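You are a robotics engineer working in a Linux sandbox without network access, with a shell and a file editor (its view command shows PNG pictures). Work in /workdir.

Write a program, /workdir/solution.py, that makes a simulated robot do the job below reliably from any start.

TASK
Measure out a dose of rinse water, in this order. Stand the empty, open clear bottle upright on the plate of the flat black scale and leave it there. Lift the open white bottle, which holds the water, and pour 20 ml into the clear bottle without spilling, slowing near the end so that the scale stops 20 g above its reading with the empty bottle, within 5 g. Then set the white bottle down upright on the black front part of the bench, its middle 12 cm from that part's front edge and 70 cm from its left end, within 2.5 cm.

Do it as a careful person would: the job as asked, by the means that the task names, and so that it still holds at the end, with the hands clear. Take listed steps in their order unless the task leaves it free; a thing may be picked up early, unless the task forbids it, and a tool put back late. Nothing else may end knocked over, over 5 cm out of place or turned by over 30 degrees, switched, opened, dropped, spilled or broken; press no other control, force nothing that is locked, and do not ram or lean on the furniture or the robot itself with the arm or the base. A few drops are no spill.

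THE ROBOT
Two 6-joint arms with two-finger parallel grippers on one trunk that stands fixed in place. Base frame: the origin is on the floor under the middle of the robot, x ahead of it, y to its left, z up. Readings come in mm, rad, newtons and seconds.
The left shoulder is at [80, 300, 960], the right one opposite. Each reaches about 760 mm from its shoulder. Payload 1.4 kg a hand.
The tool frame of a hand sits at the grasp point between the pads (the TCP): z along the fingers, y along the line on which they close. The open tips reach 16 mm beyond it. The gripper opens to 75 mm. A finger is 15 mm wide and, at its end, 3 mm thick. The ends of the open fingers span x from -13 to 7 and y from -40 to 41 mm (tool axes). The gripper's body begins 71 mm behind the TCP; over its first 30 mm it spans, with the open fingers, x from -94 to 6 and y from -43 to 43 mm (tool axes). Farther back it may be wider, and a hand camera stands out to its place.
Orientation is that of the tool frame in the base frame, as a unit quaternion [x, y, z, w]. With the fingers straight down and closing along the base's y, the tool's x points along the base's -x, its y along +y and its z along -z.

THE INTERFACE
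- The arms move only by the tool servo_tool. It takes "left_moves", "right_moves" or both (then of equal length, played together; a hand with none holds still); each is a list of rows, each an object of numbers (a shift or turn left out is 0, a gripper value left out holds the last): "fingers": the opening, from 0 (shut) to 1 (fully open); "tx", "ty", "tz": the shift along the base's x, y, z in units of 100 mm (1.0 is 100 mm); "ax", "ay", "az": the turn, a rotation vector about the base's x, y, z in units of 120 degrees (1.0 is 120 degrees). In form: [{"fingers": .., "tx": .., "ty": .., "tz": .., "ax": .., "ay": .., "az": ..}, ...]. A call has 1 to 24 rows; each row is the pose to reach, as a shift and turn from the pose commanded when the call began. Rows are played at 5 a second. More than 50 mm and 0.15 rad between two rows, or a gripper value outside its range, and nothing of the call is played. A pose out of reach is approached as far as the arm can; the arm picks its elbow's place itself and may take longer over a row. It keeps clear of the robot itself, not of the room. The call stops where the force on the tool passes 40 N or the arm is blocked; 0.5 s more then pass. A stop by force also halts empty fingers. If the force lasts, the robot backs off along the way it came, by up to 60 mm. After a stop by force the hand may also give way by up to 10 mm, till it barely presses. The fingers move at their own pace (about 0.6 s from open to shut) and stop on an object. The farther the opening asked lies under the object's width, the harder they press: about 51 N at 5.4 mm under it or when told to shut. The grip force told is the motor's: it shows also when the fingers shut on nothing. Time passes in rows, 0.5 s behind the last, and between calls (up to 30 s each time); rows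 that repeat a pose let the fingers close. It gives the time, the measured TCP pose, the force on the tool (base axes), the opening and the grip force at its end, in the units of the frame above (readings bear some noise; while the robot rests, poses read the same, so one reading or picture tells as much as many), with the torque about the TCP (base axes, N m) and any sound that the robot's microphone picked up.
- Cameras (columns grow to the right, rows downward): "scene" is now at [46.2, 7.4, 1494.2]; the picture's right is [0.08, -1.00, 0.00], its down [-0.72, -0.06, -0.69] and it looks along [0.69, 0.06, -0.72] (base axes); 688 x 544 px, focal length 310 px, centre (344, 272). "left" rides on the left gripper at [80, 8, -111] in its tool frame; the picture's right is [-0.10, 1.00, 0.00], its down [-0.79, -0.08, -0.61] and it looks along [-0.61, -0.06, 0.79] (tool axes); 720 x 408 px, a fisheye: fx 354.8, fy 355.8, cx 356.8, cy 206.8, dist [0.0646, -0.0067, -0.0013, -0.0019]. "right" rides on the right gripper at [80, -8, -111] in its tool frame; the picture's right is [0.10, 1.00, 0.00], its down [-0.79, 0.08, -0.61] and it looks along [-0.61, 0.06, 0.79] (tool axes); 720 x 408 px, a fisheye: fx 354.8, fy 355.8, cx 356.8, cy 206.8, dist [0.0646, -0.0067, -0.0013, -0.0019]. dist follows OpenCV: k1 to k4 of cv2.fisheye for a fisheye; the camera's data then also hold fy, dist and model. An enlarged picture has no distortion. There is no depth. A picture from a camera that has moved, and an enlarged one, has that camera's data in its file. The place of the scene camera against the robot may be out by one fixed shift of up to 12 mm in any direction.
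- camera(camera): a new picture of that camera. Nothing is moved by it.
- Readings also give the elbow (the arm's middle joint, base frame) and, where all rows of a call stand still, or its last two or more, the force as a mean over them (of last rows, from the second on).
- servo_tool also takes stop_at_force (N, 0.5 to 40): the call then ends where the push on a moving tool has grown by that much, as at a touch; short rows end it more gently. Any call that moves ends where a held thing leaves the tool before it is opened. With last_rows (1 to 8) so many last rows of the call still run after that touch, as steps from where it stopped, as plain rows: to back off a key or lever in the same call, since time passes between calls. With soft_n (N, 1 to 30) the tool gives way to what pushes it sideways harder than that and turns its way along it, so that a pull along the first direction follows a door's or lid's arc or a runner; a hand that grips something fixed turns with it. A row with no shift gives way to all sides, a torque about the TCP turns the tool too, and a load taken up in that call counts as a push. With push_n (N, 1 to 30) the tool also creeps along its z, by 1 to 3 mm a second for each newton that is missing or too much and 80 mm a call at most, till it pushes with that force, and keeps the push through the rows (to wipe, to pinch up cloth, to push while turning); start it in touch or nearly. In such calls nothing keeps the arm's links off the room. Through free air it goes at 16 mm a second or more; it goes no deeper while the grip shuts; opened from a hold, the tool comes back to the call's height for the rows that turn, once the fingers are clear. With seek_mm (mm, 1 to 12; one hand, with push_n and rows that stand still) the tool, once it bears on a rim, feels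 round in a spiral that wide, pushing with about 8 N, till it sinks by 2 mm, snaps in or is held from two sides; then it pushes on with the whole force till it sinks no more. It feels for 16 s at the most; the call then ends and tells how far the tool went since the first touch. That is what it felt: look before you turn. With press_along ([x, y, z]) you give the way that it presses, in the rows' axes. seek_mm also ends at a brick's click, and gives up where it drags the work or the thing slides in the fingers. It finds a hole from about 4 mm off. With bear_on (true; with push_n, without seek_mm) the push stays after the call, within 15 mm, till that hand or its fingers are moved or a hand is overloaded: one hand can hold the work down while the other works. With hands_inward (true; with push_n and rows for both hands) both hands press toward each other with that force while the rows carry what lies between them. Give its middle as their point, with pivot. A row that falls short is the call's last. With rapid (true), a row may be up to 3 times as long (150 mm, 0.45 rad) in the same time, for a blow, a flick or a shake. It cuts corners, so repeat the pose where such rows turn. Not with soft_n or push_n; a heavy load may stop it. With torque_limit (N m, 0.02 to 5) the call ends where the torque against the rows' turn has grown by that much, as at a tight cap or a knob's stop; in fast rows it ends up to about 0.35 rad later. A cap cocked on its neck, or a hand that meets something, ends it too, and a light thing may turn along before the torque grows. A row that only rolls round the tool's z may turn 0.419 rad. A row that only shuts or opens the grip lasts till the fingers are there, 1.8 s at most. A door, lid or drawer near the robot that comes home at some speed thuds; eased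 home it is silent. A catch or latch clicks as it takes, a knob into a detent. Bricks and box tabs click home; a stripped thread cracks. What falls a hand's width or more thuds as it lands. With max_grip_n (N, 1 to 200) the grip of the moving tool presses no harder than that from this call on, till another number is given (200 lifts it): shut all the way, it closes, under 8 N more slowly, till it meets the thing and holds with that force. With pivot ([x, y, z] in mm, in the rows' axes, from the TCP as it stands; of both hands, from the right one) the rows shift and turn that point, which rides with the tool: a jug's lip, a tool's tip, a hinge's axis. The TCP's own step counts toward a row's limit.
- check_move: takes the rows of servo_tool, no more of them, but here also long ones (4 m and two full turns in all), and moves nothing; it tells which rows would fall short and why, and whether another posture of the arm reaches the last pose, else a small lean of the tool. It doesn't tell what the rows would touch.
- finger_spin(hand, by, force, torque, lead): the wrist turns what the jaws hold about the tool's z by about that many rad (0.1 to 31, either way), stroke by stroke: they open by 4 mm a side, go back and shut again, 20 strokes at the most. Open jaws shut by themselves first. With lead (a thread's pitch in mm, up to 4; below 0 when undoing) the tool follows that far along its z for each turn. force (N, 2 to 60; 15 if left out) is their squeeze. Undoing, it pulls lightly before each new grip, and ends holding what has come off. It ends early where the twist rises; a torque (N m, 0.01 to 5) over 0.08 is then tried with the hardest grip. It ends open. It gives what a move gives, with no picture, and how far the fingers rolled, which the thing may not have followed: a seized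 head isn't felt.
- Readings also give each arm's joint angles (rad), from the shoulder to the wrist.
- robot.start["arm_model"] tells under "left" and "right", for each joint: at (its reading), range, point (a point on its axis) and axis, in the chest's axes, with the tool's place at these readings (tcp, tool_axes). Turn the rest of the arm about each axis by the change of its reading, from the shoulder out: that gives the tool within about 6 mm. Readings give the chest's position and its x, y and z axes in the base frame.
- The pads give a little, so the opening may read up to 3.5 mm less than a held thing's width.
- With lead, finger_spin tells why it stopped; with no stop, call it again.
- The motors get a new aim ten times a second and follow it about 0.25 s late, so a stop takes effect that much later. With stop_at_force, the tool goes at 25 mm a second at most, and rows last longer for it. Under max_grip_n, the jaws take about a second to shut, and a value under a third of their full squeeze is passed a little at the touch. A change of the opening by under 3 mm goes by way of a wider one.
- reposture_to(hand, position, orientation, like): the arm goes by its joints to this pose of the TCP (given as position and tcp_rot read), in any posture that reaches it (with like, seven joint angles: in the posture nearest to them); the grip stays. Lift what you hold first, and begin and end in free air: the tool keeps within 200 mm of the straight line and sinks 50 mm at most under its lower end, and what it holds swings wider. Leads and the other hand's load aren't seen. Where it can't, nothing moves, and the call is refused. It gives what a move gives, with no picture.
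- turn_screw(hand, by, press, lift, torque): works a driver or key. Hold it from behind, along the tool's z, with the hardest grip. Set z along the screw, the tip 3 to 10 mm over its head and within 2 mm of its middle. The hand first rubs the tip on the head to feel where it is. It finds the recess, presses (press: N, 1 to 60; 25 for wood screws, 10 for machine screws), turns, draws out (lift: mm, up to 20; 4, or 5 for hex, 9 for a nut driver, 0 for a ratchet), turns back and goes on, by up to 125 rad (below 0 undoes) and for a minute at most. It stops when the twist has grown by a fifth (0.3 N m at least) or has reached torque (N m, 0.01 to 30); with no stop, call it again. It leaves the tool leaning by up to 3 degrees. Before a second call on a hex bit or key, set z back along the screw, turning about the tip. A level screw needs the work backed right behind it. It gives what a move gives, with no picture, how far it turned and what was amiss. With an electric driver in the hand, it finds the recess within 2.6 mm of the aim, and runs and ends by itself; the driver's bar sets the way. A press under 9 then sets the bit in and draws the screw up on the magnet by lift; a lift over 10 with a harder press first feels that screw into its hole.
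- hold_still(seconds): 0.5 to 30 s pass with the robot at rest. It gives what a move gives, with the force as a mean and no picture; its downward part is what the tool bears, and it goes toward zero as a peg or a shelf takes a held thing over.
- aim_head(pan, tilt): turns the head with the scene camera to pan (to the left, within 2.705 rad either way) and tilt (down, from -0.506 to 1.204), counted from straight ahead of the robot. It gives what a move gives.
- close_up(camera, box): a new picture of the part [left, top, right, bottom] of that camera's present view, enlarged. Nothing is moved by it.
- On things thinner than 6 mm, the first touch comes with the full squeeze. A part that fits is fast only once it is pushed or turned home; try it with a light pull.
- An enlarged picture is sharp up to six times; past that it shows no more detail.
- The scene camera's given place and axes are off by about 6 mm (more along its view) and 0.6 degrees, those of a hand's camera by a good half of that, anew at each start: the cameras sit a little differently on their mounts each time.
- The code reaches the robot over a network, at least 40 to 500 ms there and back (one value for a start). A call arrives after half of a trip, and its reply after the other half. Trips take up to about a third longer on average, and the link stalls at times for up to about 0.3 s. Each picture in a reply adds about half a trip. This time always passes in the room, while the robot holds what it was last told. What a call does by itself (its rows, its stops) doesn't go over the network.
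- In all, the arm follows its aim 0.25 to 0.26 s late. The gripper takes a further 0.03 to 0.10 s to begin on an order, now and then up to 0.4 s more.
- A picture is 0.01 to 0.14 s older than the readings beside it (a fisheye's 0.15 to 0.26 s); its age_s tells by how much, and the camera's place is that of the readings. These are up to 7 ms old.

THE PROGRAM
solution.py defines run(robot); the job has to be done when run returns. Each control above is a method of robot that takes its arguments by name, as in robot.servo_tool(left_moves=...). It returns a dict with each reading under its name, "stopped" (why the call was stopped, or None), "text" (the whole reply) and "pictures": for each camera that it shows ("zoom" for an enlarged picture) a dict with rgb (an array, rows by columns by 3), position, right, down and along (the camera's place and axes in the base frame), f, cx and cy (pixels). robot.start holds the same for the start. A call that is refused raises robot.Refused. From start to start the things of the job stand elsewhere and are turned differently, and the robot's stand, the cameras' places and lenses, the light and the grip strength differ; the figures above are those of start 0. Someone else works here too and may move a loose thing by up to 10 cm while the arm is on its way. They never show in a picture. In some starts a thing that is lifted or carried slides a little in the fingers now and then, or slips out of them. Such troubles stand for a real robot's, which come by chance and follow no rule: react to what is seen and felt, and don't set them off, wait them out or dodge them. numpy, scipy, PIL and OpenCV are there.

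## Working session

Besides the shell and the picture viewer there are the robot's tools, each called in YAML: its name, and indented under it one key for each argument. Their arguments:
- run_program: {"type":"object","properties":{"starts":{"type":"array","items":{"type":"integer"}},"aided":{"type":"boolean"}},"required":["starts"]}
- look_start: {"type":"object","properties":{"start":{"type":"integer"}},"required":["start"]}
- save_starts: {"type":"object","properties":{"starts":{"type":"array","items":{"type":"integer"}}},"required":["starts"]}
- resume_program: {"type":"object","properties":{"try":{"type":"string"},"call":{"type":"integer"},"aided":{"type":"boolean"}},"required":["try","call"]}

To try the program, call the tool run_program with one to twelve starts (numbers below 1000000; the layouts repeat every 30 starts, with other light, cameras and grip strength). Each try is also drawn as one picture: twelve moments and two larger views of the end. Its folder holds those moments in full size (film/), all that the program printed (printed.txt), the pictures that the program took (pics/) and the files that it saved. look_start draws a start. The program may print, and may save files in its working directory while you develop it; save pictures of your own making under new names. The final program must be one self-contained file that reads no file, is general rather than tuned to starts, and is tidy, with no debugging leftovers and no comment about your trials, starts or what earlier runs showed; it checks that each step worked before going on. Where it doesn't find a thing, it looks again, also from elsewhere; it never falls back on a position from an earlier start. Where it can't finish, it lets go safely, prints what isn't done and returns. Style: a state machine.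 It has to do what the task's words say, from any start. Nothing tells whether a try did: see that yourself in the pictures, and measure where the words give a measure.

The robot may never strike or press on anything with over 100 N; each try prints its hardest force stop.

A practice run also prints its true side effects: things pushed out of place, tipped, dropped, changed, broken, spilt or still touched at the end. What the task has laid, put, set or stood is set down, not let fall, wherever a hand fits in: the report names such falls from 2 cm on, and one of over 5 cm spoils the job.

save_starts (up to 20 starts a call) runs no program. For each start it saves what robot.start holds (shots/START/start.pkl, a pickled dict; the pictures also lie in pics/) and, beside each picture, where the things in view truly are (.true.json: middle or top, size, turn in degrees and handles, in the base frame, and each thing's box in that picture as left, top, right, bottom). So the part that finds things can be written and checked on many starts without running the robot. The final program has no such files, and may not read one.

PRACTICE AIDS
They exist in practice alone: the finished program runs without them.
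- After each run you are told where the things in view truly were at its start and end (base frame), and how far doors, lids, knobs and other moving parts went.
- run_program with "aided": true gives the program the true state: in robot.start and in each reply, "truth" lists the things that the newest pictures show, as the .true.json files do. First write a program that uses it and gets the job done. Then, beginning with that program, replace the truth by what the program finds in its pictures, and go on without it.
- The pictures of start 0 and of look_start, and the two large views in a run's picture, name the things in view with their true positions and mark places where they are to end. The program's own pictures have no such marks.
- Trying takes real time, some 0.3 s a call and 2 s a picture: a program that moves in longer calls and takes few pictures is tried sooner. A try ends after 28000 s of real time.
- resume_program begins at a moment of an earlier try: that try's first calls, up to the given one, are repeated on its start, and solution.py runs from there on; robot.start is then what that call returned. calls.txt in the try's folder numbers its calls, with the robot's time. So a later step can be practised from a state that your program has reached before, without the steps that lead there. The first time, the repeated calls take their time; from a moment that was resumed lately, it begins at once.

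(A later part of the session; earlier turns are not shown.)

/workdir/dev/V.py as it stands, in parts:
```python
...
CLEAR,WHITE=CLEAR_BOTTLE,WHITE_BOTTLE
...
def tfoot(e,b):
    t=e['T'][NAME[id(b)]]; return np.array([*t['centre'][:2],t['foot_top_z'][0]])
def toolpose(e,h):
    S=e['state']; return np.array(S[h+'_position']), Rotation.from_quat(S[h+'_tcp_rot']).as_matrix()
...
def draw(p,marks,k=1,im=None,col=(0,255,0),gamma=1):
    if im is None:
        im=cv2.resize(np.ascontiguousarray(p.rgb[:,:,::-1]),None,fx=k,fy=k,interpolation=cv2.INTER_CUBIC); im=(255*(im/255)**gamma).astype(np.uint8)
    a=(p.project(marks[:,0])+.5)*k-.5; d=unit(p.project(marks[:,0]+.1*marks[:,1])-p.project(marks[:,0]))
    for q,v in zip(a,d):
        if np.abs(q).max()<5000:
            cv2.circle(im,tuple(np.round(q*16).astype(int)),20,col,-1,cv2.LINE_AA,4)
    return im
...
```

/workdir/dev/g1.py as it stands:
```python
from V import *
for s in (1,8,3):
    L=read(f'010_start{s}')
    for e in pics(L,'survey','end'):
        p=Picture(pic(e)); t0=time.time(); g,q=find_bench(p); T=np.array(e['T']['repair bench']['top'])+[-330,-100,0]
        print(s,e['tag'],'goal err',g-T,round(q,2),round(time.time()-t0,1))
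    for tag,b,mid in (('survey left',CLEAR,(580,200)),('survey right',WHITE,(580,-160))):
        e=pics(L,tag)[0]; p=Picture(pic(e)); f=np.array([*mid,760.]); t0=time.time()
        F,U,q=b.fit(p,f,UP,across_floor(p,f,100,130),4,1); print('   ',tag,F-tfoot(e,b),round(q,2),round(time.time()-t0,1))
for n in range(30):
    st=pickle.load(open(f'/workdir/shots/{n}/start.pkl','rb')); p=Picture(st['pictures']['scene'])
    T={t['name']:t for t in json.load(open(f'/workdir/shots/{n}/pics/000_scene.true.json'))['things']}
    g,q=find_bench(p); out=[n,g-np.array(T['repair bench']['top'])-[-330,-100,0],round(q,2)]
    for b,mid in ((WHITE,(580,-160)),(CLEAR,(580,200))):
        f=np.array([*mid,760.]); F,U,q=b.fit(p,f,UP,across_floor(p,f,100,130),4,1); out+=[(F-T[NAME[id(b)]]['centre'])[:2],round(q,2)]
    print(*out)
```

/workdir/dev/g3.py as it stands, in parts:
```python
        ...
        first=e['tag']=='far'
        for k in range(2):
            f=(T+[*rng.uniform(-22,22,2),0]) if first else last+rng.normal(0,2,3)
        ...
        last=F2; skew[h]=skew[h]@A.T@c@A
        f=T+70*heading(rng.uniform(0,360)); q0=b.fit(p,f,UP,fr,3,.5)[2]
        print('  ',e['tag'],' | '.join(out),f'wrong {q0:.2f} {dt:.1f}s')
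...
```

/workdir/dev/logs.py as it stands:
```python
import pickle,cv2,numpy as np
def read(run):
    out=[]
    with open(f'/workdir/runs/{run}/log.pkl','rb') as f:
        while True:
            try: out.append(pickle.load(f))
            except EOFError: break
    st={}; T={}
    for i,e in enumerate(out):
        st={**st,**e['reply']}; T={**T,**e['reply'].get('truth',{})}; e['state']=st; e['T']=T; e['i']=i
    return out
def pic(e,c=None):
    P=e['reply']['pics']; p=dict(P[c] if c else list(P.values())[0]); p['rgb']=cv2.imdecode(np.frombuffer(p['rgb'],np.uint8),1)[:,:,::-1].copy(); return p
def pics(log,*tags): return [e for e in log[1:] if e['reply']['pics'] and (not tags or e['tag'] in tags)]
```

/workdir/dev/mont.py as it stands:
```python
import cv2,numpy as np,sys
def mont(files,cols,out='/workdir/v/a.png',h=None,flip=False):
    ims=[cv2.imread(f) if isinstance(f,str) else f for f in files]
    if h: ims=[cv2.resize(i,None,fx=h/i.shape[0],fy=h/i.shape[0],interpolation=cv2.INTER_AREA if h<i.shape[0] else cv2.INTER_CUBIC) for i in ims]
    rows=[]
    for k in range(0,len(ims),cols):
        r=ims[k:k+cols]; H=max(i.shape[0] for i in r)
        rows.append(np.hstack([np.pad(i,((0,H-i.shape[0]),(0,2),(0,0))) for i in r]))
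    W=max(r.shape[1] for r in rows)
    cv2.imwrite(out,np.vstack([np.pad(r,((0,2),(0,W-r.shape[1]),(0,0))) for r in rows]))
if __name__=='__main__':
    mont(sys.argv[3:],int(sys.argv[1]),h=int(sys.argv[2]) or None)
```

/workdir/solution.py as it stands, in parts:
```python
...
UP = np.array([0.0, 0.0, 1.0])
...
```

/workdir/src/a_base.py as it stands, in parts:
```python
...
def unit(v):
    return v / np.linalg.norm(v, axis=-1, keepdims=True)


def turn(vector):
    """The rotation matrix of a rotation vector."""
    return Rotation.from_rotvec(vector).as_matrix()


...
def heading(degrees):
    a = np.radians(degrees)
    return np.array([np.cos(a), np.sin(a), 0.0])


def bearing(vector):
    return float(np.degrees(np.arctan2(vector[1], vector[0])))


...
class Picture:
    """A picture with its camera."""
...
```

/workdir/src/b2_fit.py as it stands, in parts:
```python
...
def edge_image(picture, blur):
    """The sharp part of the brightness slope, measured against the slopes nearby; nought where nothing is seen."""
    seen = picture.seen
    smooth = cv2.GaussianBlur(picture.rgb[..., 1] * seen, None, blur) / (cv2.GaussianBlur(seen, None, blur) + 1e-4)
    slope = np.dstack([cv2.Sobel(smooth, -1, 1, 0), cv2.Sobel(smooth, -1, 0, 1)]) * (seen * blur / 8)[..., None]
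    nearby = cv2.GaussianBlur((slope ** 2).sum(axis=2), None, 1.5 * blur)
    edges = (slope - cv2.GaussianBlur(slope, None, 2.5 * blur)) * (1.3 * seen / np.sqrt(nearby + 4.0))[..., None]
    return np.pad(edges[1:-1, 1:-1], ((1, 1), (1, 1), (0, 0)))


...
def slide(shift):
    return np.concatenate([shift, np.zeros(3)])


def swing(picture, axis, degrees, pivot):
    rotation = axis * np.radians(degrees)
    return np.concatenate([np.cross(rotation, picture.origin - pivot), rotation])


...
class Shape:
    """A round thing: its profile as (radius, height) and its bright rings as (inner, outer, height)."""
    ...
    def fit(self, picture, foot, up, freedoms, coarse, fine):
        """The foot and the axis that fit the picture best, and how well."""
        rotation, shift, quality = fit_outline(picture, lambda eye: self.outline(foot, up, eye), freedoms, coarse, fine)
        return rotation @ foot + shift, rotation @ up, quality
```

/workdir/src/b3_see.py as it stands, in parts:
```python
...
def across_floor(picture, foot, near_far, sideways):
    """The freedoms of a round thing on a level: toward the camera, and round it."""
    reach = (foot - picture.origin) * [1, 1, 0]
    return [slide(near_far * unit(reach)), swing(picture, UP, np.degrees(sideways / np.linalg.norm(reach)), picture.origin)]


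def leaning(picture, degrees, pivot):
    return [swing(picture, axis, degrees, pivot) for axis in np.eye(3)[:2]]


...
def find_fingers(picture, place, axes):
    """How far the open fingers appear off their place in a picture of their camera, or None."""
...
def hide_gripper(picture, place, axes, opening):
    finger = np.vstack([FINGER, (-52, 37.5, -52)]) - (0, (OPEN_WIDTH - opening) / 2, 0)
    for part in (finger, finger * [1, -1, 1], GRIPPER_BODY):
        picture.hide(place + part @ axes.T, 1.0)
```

View /workdir/v/a.png

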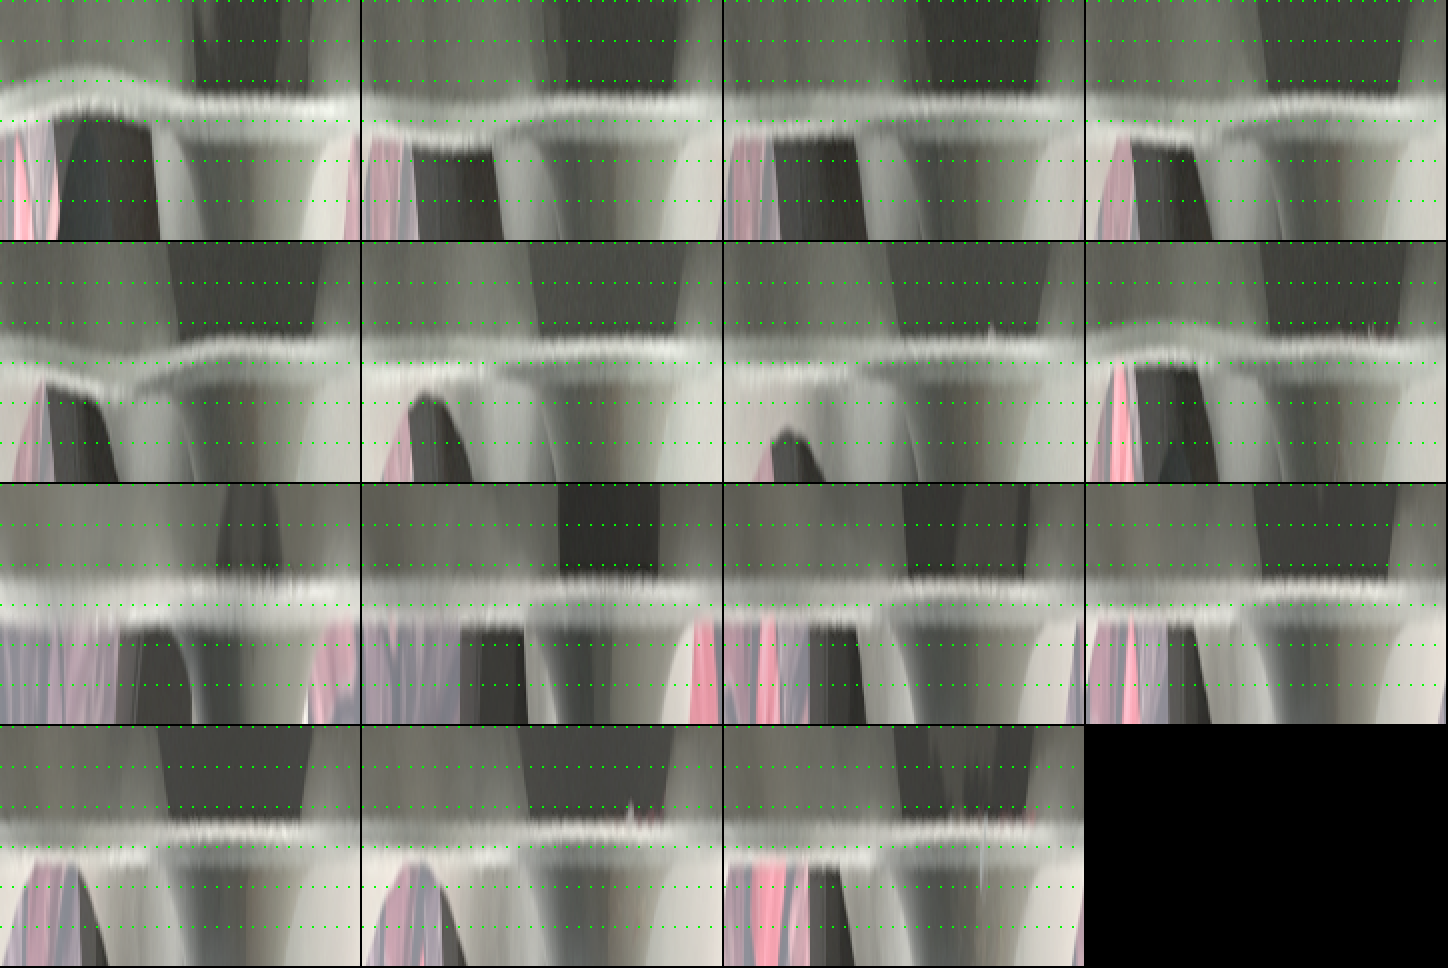

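```bash
cd /workdir; sed -i 's/cv2.GaussianBlur(slope, None, 2.5 \* blur)/cv2.GaussianBlur(slope, None, 2.5 * blur + 2)/' src/b2_fit.py
cat > dev/g6.py <<'EOF'
from V import *
rng=np.random.default_rng(1); ims=[]
RING=Shape([(0,0)],[(11.15,12.35,0)],spacing=.7)
BODY=Shape(WHITE.profile[1:]-[0,150],[],spacing=2.)
class Both(Shape):
    def __init__(s,ring): s.ring=ring
    def outline(s,f,u,e): return np.concatenate([s.ring.outline(f,u,e),BODY.outline(f,u,e)])
V=[(RING,.15),(RING,.3),(Both(RING),.2),(Both(Shape([(0,0)],[(11.15,12.35,0)],spacing=1.2)),.3)]
for s in map(int,sys.argv[1:]):
    L=read(f'010_start{s}'); e=pics(L,'far')[0]; P,Q=toolpose(e,'left'); sh,q=find_fingers(Picture(pic(e)),P,Q); slip=-Q.T@sh; skew=np.eye(3)
    def get(e):
        P,Q=toolpose(e,'left'); p=Picture(pic(e)); Rr=Q@skew@Q.T; p.origin=P+Rr@(p.origin+Q@slip-P); p.axes=p.axes@Rr.T; hide_gripper(p,P,Q@skew,75); return p,P,Q@skew
    e=pics(L,'watch zoom')[0]; p,P,A=get(e); T=tfoot(e,CLEAR)
    F,U,q=CLEAR.fit(p,T,UP,across_floor(p,T,8,8)+[slide(7*UP)]+leaning(p,4,P-80*A[:,2]),3,.3); c=turn(np.cross(U,UP)); F=P+c@(F-P); skew=A.T@c@A; print(s,F-T,q)
    e=pics(L,'gripped')[1]; Pr,Qr=toolpose(e,'right'); up_t=Qr.T@UP
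    for e in pics(L,'lip','lip cut')[2 if s==3 else 0:]:
        p,P,A=get(e); Pr,Qr=toolpose(e,'right'); u=Qr@up_t; t=e['T']['alcohol refill bottle']; hz=unit(u*[1,1,0]); tl=np.radians(t['tilt']); 
        mo=np.array(t['centre'])+75*(hz*np.sin(tl)+UP*np.cos(tl)); rel=mo-(tfoot(e,CLEAR)+180*UP)
        M=F+CLEAR.height*UP; g=M+rel+rng.uniform(-12,12,3); side=unit(np.cross(u,UP)); out=[]
        for S,fine in V:
            m,u2,q=S.fit(p,g,u,[slide(9*a) for a in np.eye(3)]+[swing(p,a,3,g) for a in (side,np.cross(side,u))],1.5,fine)
            d=m-M-rel; out.append(f"{d@heading(128):5.1f} {d@heading(38):5.1f} q{q:.2f} t{np.degrees(np.arccos(u2[2])):.1f} a{bearing(u2)-bearing(u):4.1f}")
        print(t['tilt'],' | '.join(out)); ims.append(draw(p,S.outline(m,u2,p.origin),1,gamma=.7)[::-1,::-1])
mont(ims[::2][:4],4,h=450,out=f'/workdir/v/a{sys.argv[1]}.png')
EOF
(python dev/g6.py 3 > /tmp/a.txt & python dev/g6.py 8 > /tmp/b.txt; wait); cat /tmp/a.txt /tmp/b.txt; python dev/mont.py 1 0 v/a3.png v/a8.png
```

```text
3 [-1.6 -0.1  4.5] 0.8060637826534569
66   5.1  -4.4 q1.15 t66.4 a 1.2 |   3.7  -4.1 q1.49 t67.7 a 0.1 |  -1.5  -2.7 q0.70 t66.2 a 1.6 |   2.7  -3.7 q0.65 t66.2 a 1.2
69   0.4  -3.5 q1.06 t67.9 a 3.0 |  -4.4  -2.2 q1.40 t67.9 a 5.3 |  -2.3  -2.8 q0.78 t69.0 a 2.0 | -14.5   0.9 q0.67 t68.5 a 2.3
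69  -3.5  -2.6 q1.03 t67.3 a 4.9 |  -4.0  -2.4 q1.40 t69.2 a 4.3 |  -2.8  -2.8 q0.76 t68.9 a 2.0 |  -2.7  -2.8 q0.79 t69.0 a 2.0
72  -2.9  -3.0 q0.99 t71.5 a 5.6 |  -2.8  -2.9 q1.31 t72.3 a 5.2 |   0.1  -3.8 q0.73 t72.3 a 2.0 |   0.3  -3.7 q0.74 t72.3 a 1.8
74   1.0  -4.3 q0.98 t72.5 a 3.5 |  -3.2  -3.2 q1.27 t74.1 a 5.0 |   3.4  -4.9 q0.67 t73.6 a 1.6 |  -2.4  -3.2 q0.67 t73.6 a 1.9
75  -4.4  -3.5 q0.89 t75.8 a 6.0 |  -2.8  -3.8 q1.23 t76.5 a 6.0 |  -3.6  -3.4 q0.59 t75.7 a 1.8 |  -2.5  -3.7 q0.69 t75.1 a 1.9
77  -3.9  -3.3 q0.87 t77.1 a 6.4 |  -3.0  -3.4 q1.17 t78.6 a 5.7 |   2.1  -4.9 q0.63 t76.2 a 2.0 |   8.7  -6.4 q0.51 t78.3 a 1.1
79  -4.9  -3.1 q0.80 t80.6 a 5.7 |  -2.2  -3.6 q1.11 t79.0 a 6.1 |   3.4  -5.2 q0.58 t78.1 a 1.9 |  -5.8  -2.7 q0.67 t78.0 a 2.5
79  -5.4  -3.5 q0.82 t80.5 a 5.9 |  -3.8  -3.8 q1.15 t78.7 a 6.5 |  -7.0  -3.0 q0.63 t78.3 a 2.6 |  -5.9  -3.2 q0.54 t84.0 a 1.0
79  -4.4  -3.6 q0.83 t79.3 a 6.4 |  -3.4  -3.8 q1.21 t77.9 a 7.3 |  -6.0  -3.1 q0.61 t78.4 a 2.5 |  -5.4  -3.2 q0.66 t78.5 a 2.5
79  -5.1  -3.2 q0.85 t79.8 a 6.2 |  -3.1  -3.6 q1.20 t81.5 a 5.7 |  -6.7  -2.7 q0.62 t78.3 a 2.5 |  -6.5  -2.7 q0.66 t78.4 a 2.5
79  -4.3  -3.3 q0.83 t78.7 a 6.7 |  -2.8  -3.6 q1.20 t79.2 a 6.0 |  -6.6  -2.6 q0.63 t78.3 a 2.5 |  -6.3  -2.6 q0.67 t78.5 a 2.5
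73   1.2  -4.7 q1.04 t71.9 a 3.6 |   0.7  -4.5 q1.35 t74.6 a 3.2 |  -0.4  -4.3 q0.64 t73.0 a 2.0 |  -0.4  -4.2 q0.68 t73.0 a 1.9
8 [ 3.8  6.  -7.8] 0.7533490579540842
57   1.2   0.0 q1.32 t56.0 a 0.5 |   1.0   0.1 q1.60 t56.3 a 0.3 |  -3.4   1.3 q0.78 t57.1 a 0.2 |  -3.6   1.3 q0.79 t57.1 a 0.2
64   1.6   0.3 q1.27 t63.4 a 0.6 |   0.5   0.6 q1.52 t63.9 a 0.8 |  -2.4   1.4 q0.76 t64.0 a 0.5 |  -3.2   1.6 q0.78 t63.9 a 0.5
69   1.6  -0.8 q1.16 t68.4 a 0.6 |   0.6  -0.4 q1.38 t68.8 a 1.1 |   0.2  -0.4 q0.72 t69.0 a 0.4 |  -1.4   0.2 q0.67 t68.5 a 0.4
73   2.5  -0.6 q1.06 t72.2 a 0.8 |   2.1  -0.4 q1.28 t72.7 a 0.8 |   1.7  -0.3 q0.71 t72.7 a 0.2 |   3.2  -0.7 q0.69 t72.2 a 0.0
76   3.7  -1.2 q0.98 t74.6 a 0.9 |   3.8  -1.0 q1.22 t74.9 a 1.4 |   2.9  -0.9 q0.70 t75.2 a 0.2 |   2.0  -0.5 q0.73 t75.3 a 0.0
77   2.6  -1.1 q0.91 t76.1 a 1.6 |   3.0  -1.0 q1.20 t76.4 a 2.6 |   1.9  -0.8 q0.67 t76.5 a 0.4 |   0.9  -0.4 q0.72 t76.5 a 0.2
73   1.8  -1.5 q1.08 t71.9 a 1.2 |   1.9  -1.4 q1.31 t72.1 a 1.1 |   0.7  -1.2 q0.65 t72.2 a 0.7 |  -1.2  -0.6 q0.64 t72.3 a 0.8
```

View /workdir/v/a.png

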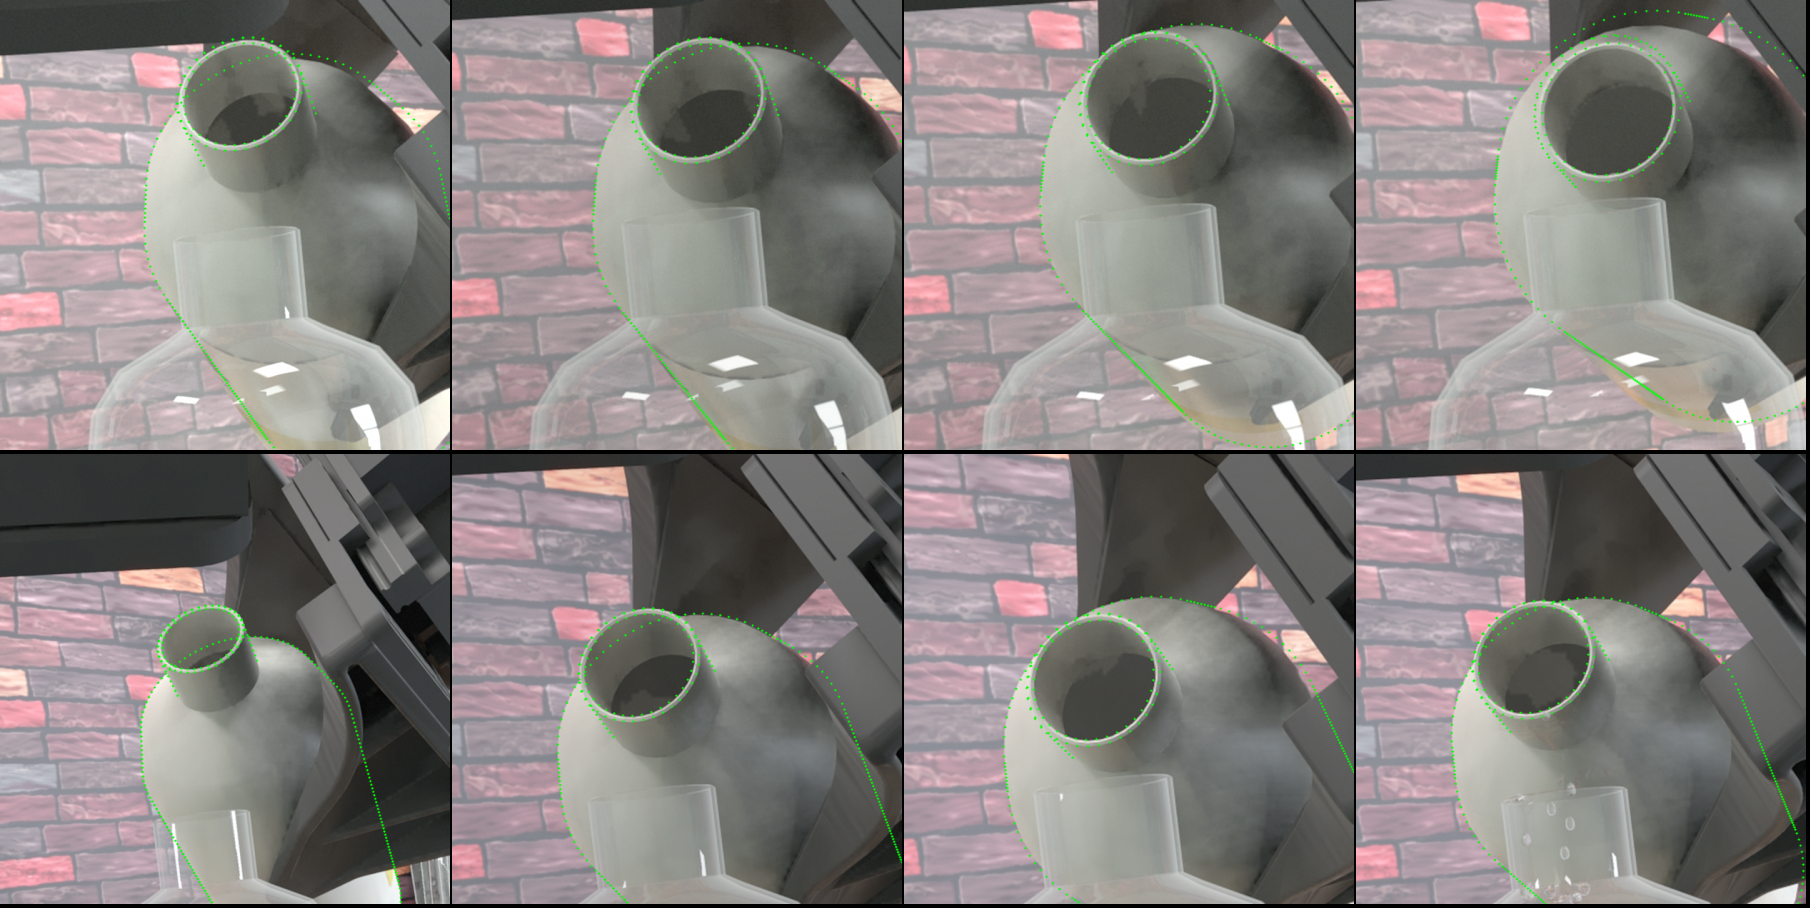

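```bash
cd /workdir; python - <<'EOF'
import re,numpy as np
u=np.array([np.cos(np.radians(128)),np.sin(np.radians(128)),0]); v=np.array([u[1],-u[0],0])
for s in(1,8,3):
    out=[]
    for l in open(f'runs/010_start{s}/printed.txt'):
        m=re.search(r'read tilt ([\d.]+).*corr \[(.*?)\]',l)
        if m: c=np.array(m[2].split(),float); out.append(f'{float(m[1]):.0f}:({c@u:.1f},{c@v:.1f},{c[2]:.1f})')
    print(s,' '.join(out[:3]+out[3::2]))
EOF
ls runs/010_start3/film; python dev/mont.py 3 420 runs/010_start3/film/*0[789]*.png 2>/dev/null || true
```

```text
1 55:(2.9,-1.1,-7.1) 62:(2.9,-0.8,-6.1) 67:(2.2,-0.8,-5.2) 68:(3.1,-1.1,-6.2) 71:(3.4,-0.8,-6.8) 74:(3.5,-0.4,-5.7) 74:(3.3,-1.1,-7.0) 76:(3.0,-0.6,-7.0) 77:(3.2,-0.5,-7.6) 78:(3.0,-1.4,-8.0) 78:(2.8,-1.3,-7.1) 78:(3.3,-0.7,-7.2) 78:(3.1,-0.6,-7.3) 78:(3.5,-0.9,-5.9)
8 55:(4.0,0.4,-4.6) 62:(3.8,0.0,-4.1) 67:(4.0,0.9,-3.5) 69:(4.9,0.8,-5.5) 72:(4.2,0.8,-4.9) 74:(4.9,0.3,-4.2) 75:(4.9,0.5,-3.7) 75:(5.1,0.3,-4.1) 77:(4.3,0.5,-5.4)
3 55:(4.9,-1.9,-6.0) 62:(7.1,-2.2,-4.8) 67:(7.6,-2.3,-4.9) 69:(7.9,-1.7,-5.1) 70:(8.9,-2.3,-6.0) 73:(8.7,-1.8,-8.0) 74:(9.3,-1.9,-7.0) 75:(9.4,-1.8,-7.7) 76:(9.5,-1.2,-8.5) 77:(10.2,-1.0,-8.7) 78:(9.8,-1.6,-9.4) 79:(10.6,-1.0,-10.1) 80:(9.1,-1.1,-8.9) 80:(10.1,-0.6,-9.4) 80:(10.0,-0.9,-8.2)
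00_0s.png
01_13s.png
02_25s.png
03_44s.png
04_57s.png
05_74s.png
06_86s.png
07_103s.png
08_115s.png
09_136s.png
10_152s.png
11_169s.png
```

```bash
cd /workdir; python dev/mont.py 2 0 runs/010_start3/film/08_115s.png runs/010_start1/film/08*.png; python -c "
import cv2; print(cv2.imread('/workdir/v/a.png').shape)"
```

```text
(402, 1284, 3)
```

View /workdir/v/a.png

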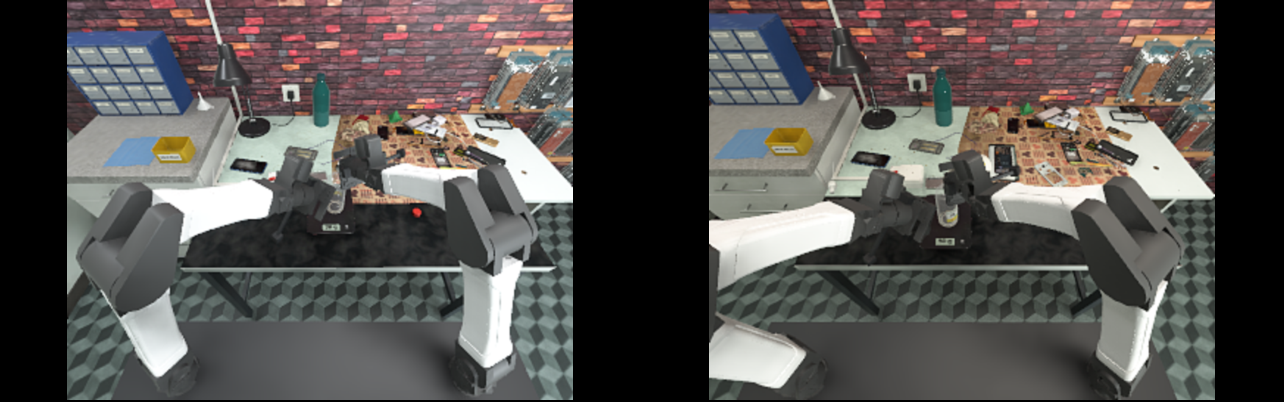

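```bash
cd /workdir; sed -i 's/for k in range(2)/for k in range(1)/; s/f=T+70\*heading(rng.uniform(0,360))/f=T+(100 if first else 60)*heading(rng.uniform(0,360))/' dev/g3.py; sed -i '/^for n in range(30)/,$d' dev/g1.py
(python dev/g3.py 3 1 8 > /tmp/a.txt & python dev/g1.py > /tmp/b.txt; wait); cat /tmp/a.txt /tmp/b.txt
```

```text
3 left slip [-2.8  2.6  0.6] 0.77
   far [-2.4 -2.7  2.7] [-1.2  1.4] 0.83 wrong 0.36 0.9s
   s120 [-1.7 -2.2  4.3] [ 0.6 -0.2] 0.78 wrong 0.33 0.7s
   s55 [-0.3 -0.8  4.9] [-0.4  0.1] 0.91 wrong 0.28 0.7s
   s0 [-0.4 -1.9  2.7] [-0.5 -0.1] 0.51 wrong 0.48 0.9s
3 right slip [-3.9 -4.5  5.2] 0.67
   far [-2.4 -1.6  9.3] [-3.8 -4.2] 0.67 wrong 0.27 0.6s
   s120 [-3.1 -2.5 13.2] [ 0.5 -0.3] 0.71 wrong 0.36 0.5s
   s55 [-3.7 -0.1 12.5] [-0.8  0. ] 0.78 wrong 0.60 0.4s
   s0 [ 2.6  1.1 12.4] [0.  0.3] 0.41 wrong 0.24 0.4s
1 left slip [ 0.9 -2.1 -3.4] 0.72
   far [-3.2 -1.4 14.6] [-5.4  1.7] 0.98 wrong 0.36 0.8s
   s120 [-4.9 -0.7 18.9] [0.1 0.2] 0.91 wrong 0.46 0.6s
   s55 [-5.5 -3.  19.3] [ 0.4 -0.1] 0.96 wrong 0.28 0.7s
   s0 [-7.5 -4.3 18.6] [ 0.1 -0.5] 1.01 wrong 0.39 0.8s
1 right slip [2.8 0.7 1.4] 0.72
   far [1.1 3.3 1.9] [-0.1 -2.5] 0.83 wrong 0.70 0.4s
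   s120 [0.4 2.2 4.5] [0.3 0.2] 0.85 wrong 0.65 0.3s
   s55 [0.6 0.2 2.9] [-0.3 -0.1] 0.94 wrong 0.28 0.4s
   s0 [-0.4  1.2  3.4] [-0.9 -0.9] 0.59 wrong 0.50 0.5s
8 left slip [-0.8  1.9 -0.3] 0.72
   far [ 1.4 -0.8 -9.3] [2.6 0.7] 0.84 wrong 0.32 0.7s
   s120 [ 4.4  0.4 -9.9] [0.1 0.2] 0.89 wrong 0.41 0.5s
   s55 [  4.5   0.9 -12.2] [-0.8  0. ] 0.89 wrong 0.33 0.5s
   s0 [ 5.2  1.3 -9.8] [ 0.1 -0.2] 0.75 wrong 0.19 0.6s
8 right slip [ 0.1 -3.6 -3.8] 0.79
   far [ 0.4  0.6 -0.9] [-0.1 -3.6] 0.75 wrong 0.69 0.5s
   s120 [ 1.4  0.1 -0.2] [-0.2  0.1] 0.75 wrong 0.37 0.5s
   s55 [ 1.9 -2.1  1.4] [-0.1 -0.1] 0.88 wrong 0.24 0.6s
   s0 [16.5  1.2 -3.9] [ 0.3 -0.3] 0.40 wrong 0.50 0.6s
1 survey goal err [14.6  6.1  0. ] 1.13 0.6
1 end goal err [14.7  6.8  0. ] 1.14 0.5
    survey left [14.1 15.7  0. ] 0.7 1.1
    survey right [16.1  4.8  0. ] 0.59 0.7
8 survey goal err [18.4 -7.2  0. ] 1.09 0.5
8 end goal err [18.8 -6.2  0. ] 1.09 0.5
    survey left [13.9 -2.3  0. ] 0.76 1.0
    survey right [19.1 -6.8  0. ] 0.68 0.8
3 survey goal err [-2.9 -8.5  0. ] 1.04 0.6
3 end goal err [ -2.  -10.5   0. ] 1.03 0.5
    survey left [ -3.8 -11.1  -0. ] 0.89 1.0
    survey right [ -1.1 -10.6   0. ] 0.75 0.6
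```

```bash
cd /workdir; ls; wc -l src/*.py dev/*.py; cat src/a_base.py src/b1_scale.py
```

```text
dev
pics
runs
shots
solution.py
src
start0
tbl.py
v
  111 src/a_base.py
   77 src/b1_scale.py
  134 src/b2_fit.py
   52 src/b3_see.py
  214 src/c_robot.py
   29 dev/V.py
   17 dev/disp1.py
   20 dev/disp2.py
   21 dev/e1.py
   35 dev/e2.py
   29 dev/e3.py
   19 dev/e4.py
   34 dev/e5.py
   13 dev/f1.py
   47 dev/f2.py
   10 dev/f3.py
    9 dev/f4.py
    9 dev/f5.py
   44 dev/f6.py
   20 dev/fing.py
    9 dev/g1.py
   12 dev/g2.py
   21 dev/g3.py
   19 dev/g4.py
   22 dev/g5.py
   24 dev/g6.py
   14 dev/j1.py
   20 dev/k2.py
   28 dev/k3.py
   19 dev/k4.py
   37 dev/kin.py
   74 dev/lib0.py
   14 dev/logs.py
   57 dev/mock.py
   12 dev/mont.py
   12 dev/pics.py
    6 dev/show1.py
   13 dev/t_ocr.py
   16 dev/tips.py
    8 dev/top.py
  129 dev/x_job1.py
 1510 total
import cv2
import numpy as np
from scipy import ndimage
from scipy.spatial.transform import Rotation

UP = np.array([0.0, 0.0, 1.0])

# Sizes of the things of the job, in mm.
BENCH_Z = 760.0
PLATE_Z = 778.0
BENCH_LENGTH = 1200.0
DISPLAY_SIZE = (24.4, 60.5)
OPEN_WIDTH = 75.0

# What the task asks for.
DOSE = 20.0
GOAL_FROM_FRONT = 120.0
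GOAL_FROM_LEFT = 700.0


class Trouble(Exception):
    """A step did not work and there is no way left to make it work."""


# ---------------------------------------------------------------- geometry

def unit(v):
    return v / np.linalg.norm(v, axis=-1, keepdims=True)


def turn(vector):
    """The rotation matrix of a rotation vector."""
    return Rotation.from_rotvec(vector).as_matrix()


def turn_between(start, end):
    """The rotation vector that takes one orientation to another."""
    return Rotation.from_matrix(end @ start.T).as_rotvec()


def heading(degrees):
    a = np.radians(degrees)
    return np.array([np.cos(a), np.sin(a), 0.0])


def bearing(vector):
    return float(np.degrees(np.arctan2(vector[1], vector[0])))


def hand_axes(azimuth, pitch):
    """Tool axes for fingers that point along an azimuth, pitched down, and close level."""
    p = np.radians(pitch)
    z = heading(azimuth) * np.cos(p) - UP * np.sin(p)
    y = heading(azimuth + 90)
    return np.column_stack([np.cross(y, z), y, z])


class Picture:
    """A picture with its camera."""

    def __init__(self, data):
        self.rgb = np.asarray(data["rgb"])
        self.height, self.width = self.rgb.shape[:2]
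        self.origin = np.array(data["position"], float)
        rows = np.array([data["right"], data["down"], data["along"]], float)
        self.axes = Rotation.from_matrix(rows).as_matrix()
        self.focal = np.array([data["f"], data.get("fy", data["f"])], float)
        self.centre = np.array([data["cx"], data["cy"]], float) - 0.5
        self.fisheye = data["dist"] if data.get("model") == "fisheye" else None
        self.seen = np.ones((self.height, self.width), np.float32)

    def project(self, points):
        local = (np.asarray(points, float) - self.origin) @ self.axes.T
        if self.fisheye is None:
            return self.centre + self.focal * local[..., :2] / np.maximum(local[..., 2:], 1.0)
        off = np.maximum(np.linalg.norm(local[..., :2], axis=-1, keepdims=True), 1e-9)
        angle = np.arctan2(off, local[..., 2:])
        bent = angle * (1 + sum(k * angle ** (2 * i + 2) for i, k in enumerate(self.fisheye)))
        return self.centre + self.focal * local[..., :2] / off * bent

    def on_level(self, pixels, z):
        """Where the rays through pixels meet the level plane at height z."""
        flat = (np.asarray(pixels, float) - self.centre) / self.focal
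        rays = np.concatenate([flat, np.ones_like(flat[..., :1])], axis=-1) @ self.axes
        return self.origin + rays * (z - self.origin[2]) / rays[..., 2:]

    def contains(self, pixels, margin=0):
        return np.all((pixels >= margin) & (pixels <= np.array([self.width, self.height]) - 1 - margin), axis=-1)

    def hide(self, corners, margin):
        """Leave what lies within a polygon, and so many mm round it, out of all fitting."""
        border = np.linspace(corners, np.roll(corners, -1, axis=0), 6, axis=1).reshape(-1, 3)
        polygon = np.clip(self.project(border), -8000, 8000).astype(np.int32)
        cv2.fillPoly(self.seen, [polygon], 0)
        cv2.polylines(self.seen, [polygon], True, 0, max(1, int(2 * margin * self.pixels_per_mm(border))))

    def pixels_per_mm(self, points):
        return self.focal[0] / np.linalg.norm(points - self.origin, axis=-1).mean()

    def grey(self):
        return cv2.cvtColor(self.rgb, cv2.COLOR_RGB2GRAY).astype(np.float32)


def sample(image, pixels):
    """The image's values at an array of (column, row) places."""
    flat = np.asarray(pixels, np.float32).reshape(-1, 2)
    count = len(flat)
    flat = np.concatenate([flat, np.zeros((-count % 1024, 2), np.float32)]).reshape(-1, 1024, 2)
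    values = cv2.remap(image, flat, None, cv2.INTER_LINEAR, borderMode=cv2.BORDER_REPLICATE)
    return values.reshape(-1, *image.shape[2:])[:count].reshape(*np.shape(pixels)[:-1], *image.shape[2:])



# ---------------------------------------------------------------- the scale

def top_view(picture, image, middle, half, step, z, yaw=0.0):
    """The level z seen from above, far side up, and the place of each of its pixels."""
    ahead, aside = np.mgrid[half[0]:-half[0]:-step, half[1]:-half[1]:-step]
    places = [*middle[:2], z] + ahead[..., None] * heading(yaw) + aside[..., None] * heading(yaw + 90)
    return sample(image, picture.project(places)), places


def find_display(picture, middle, half, step):
    """The middle and the turn of the scale's display, a bright oblong on a dark plate, or None."""
    grey = picture.grey()
    view, places = top_view(picture, grey, middle, half, step, PLATE_Z)
    view[~picture.contains(picture.project(places))] = 0
    window = np.ones((int(40 / step) | 1,) * 2, np.uint8)
    bright, dark = cv2.dilate(view, window), cv2.erode(view, window)
    lit = ((view > (bright + dark) / 2) & (bright > 1.7 * dark + 30)).astype(np.uint8)
    best, found = 7.0, None
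    for contour in cv2.findContours(lit, cv2.RETR_LIST, cv2.CHAIN_APPROX_NONE)[0]:
        rim = places[contour[:, 0, 1], contour[:, 0, 0], :2].astype(np.float32)
        centre, size, angle = cv2.minAreaRect(rim)
        misfit = np.abs(np.sort(size) + step - DISPLAY_SIZE).max()
        filled = cv2.contourArea(cv2.convexHull(rim)) > 0.8 * size[0] * size[1]
        if misfit < best and filled:
            yaw = (angle + (90 if size[0] < size[1] else 180)) % 180 - 90
            patch = top_view(picture, grey, centre, (20, 42), 1.0, PLATE_Z, yaw)[0]
            frame = np.concatenate([patch[0], patch[-1], patch[:, 0], patch[:, -1]])
            if np.percentile(frame, 75) < 0.55 * np.median(patch[10:-10, 14:-14]):
                best, found = misfit, (np.array([*centre, PLATE_Z]), yaw)
    return found


def oval(y, wide, high):
    a = np.linspace(0, 2 * np.pi, 25)
    square = (np.abs(np.cos(a)) ** 2.4 + np.abs(np.sin(a)) ** 2.4) ** (1 / 2.4)
    return np.column_stack([wide * np.cos(a) / square, y + high * np.sin(a) / square])


SIX = [(3.4, -4.7), (2.3, -6.1), (0.3, -6.5), (-2.4, -5.2), (-3.6, -2), (-3.6, 2), (-2.6, 5.3), (0.2, 6.5),
       (2.9, 5.3), (3.8, 2.5), (2.9, -0.2), (0.4, -1.2), (-3.3, 0.6)]
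FIGURES = [  # the strokes of 0 to 9, in mm from a figure's middle
    [oval(0, 3.8, 6.5)],
    [[(-3.2, -3.6), (0.8, -6.3), (0.8, 6.3)], [(-3.2, 6.4), (4.2, 6.4)]],
    [[(-3.6, -3.9), (-2.6, -5.6), (0, -6.4), (2.7, -5.6), (3.6, -3.2), (2.6, -0.8), (-2.4, 3.6), (-3.9, 6.3), (4, 6.3)]],
    [[(-3.6, -4.1), (-2.5, -5.7), (0, -6.4), (2.6, -5.6), (3.5, -3.4), (2.5, -1.2), (-0.6, -0.3), (2.8, 0.6),
      (3.9, 3), (2.8, 5.5), (0, 6.4), (-2.8, 5.6), (-3.9, 3.8)]],
    [[(2.3, 6.4), (2.3, -6.3), (1.4, -6.3), (-4.5, 3.2), (4.6, 3.2)]],
    [[(3.4, -6.3), (-2.9, -6.3), (-3.3, -0.4), (0.3, -1.6), (3, -0.4), (4, 2.4), (3, 5.3), (0, 6.4), (-2.6, 5.7), (-3.8, 4.1)]],
    [SIX],
    [[(-3.9, -6.3), (3.9, -6.3), (0.4, -0.3), (-1.2, 6.4)]],
    [oval(-3.4, 3.5, 3.1), oval(3.1, 3.9, 3.4)],
    [-np.array(SIX)],
]


def read_display(picture, centre, yaw):
    """The grams that the display shows, or None where they cannot be made out."""
    step, pitch = 0.25, 12.1
    view = top_view(picture, picture.grey(), centre, np.array(DISPLAY_SIZE) / 2, step, PLATE_Z, yaw)[0]
    paper = float(np.percentile(view, 80))
    view = cv2.GaussianBlur(cv2.copyMakeBorder(view[3:, 3:-3], 11, 0, 23, 3, cv2.BORDER_CONSTANT, value=paper), None, 1.5)
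    likeness = []
    for strokes in FIGURES:
        figure = np.full((67, 47), 255, np.uint8)
        lines = [np.round((np.array(s) / step + (23, 33)) * 16).astype(np.int32) for s in strokes]
        cv2.polylines(figure, lines, False, 0, 10, cv2.LINE_AA, 4)
        figure = cv2.GaussianBlur(figure.astype(np.float32), None, 2.0)
        likeness.append(cv2.matchTemplate(view, figure, cv2.TM_CCOEFF_NORMED)[8:23].max(axis=0))
    likeness = np.array(likeness)
    for count in (3, 2, 1):
        middles = DISPLAY_SIZE[1] / 2 - 3.7 - pitch * count / 2 + pitch * np.arange(count)
        cells = np.array([likeness[:, max(0, c - 5):c + 6].max(axis=1) for c in (middles / step - 3).astype(int)])
        if cells.max(axis=1).min() > 0.75:
            return int("".join(map(str, cells.argmax(axis=1))))
    return None
```

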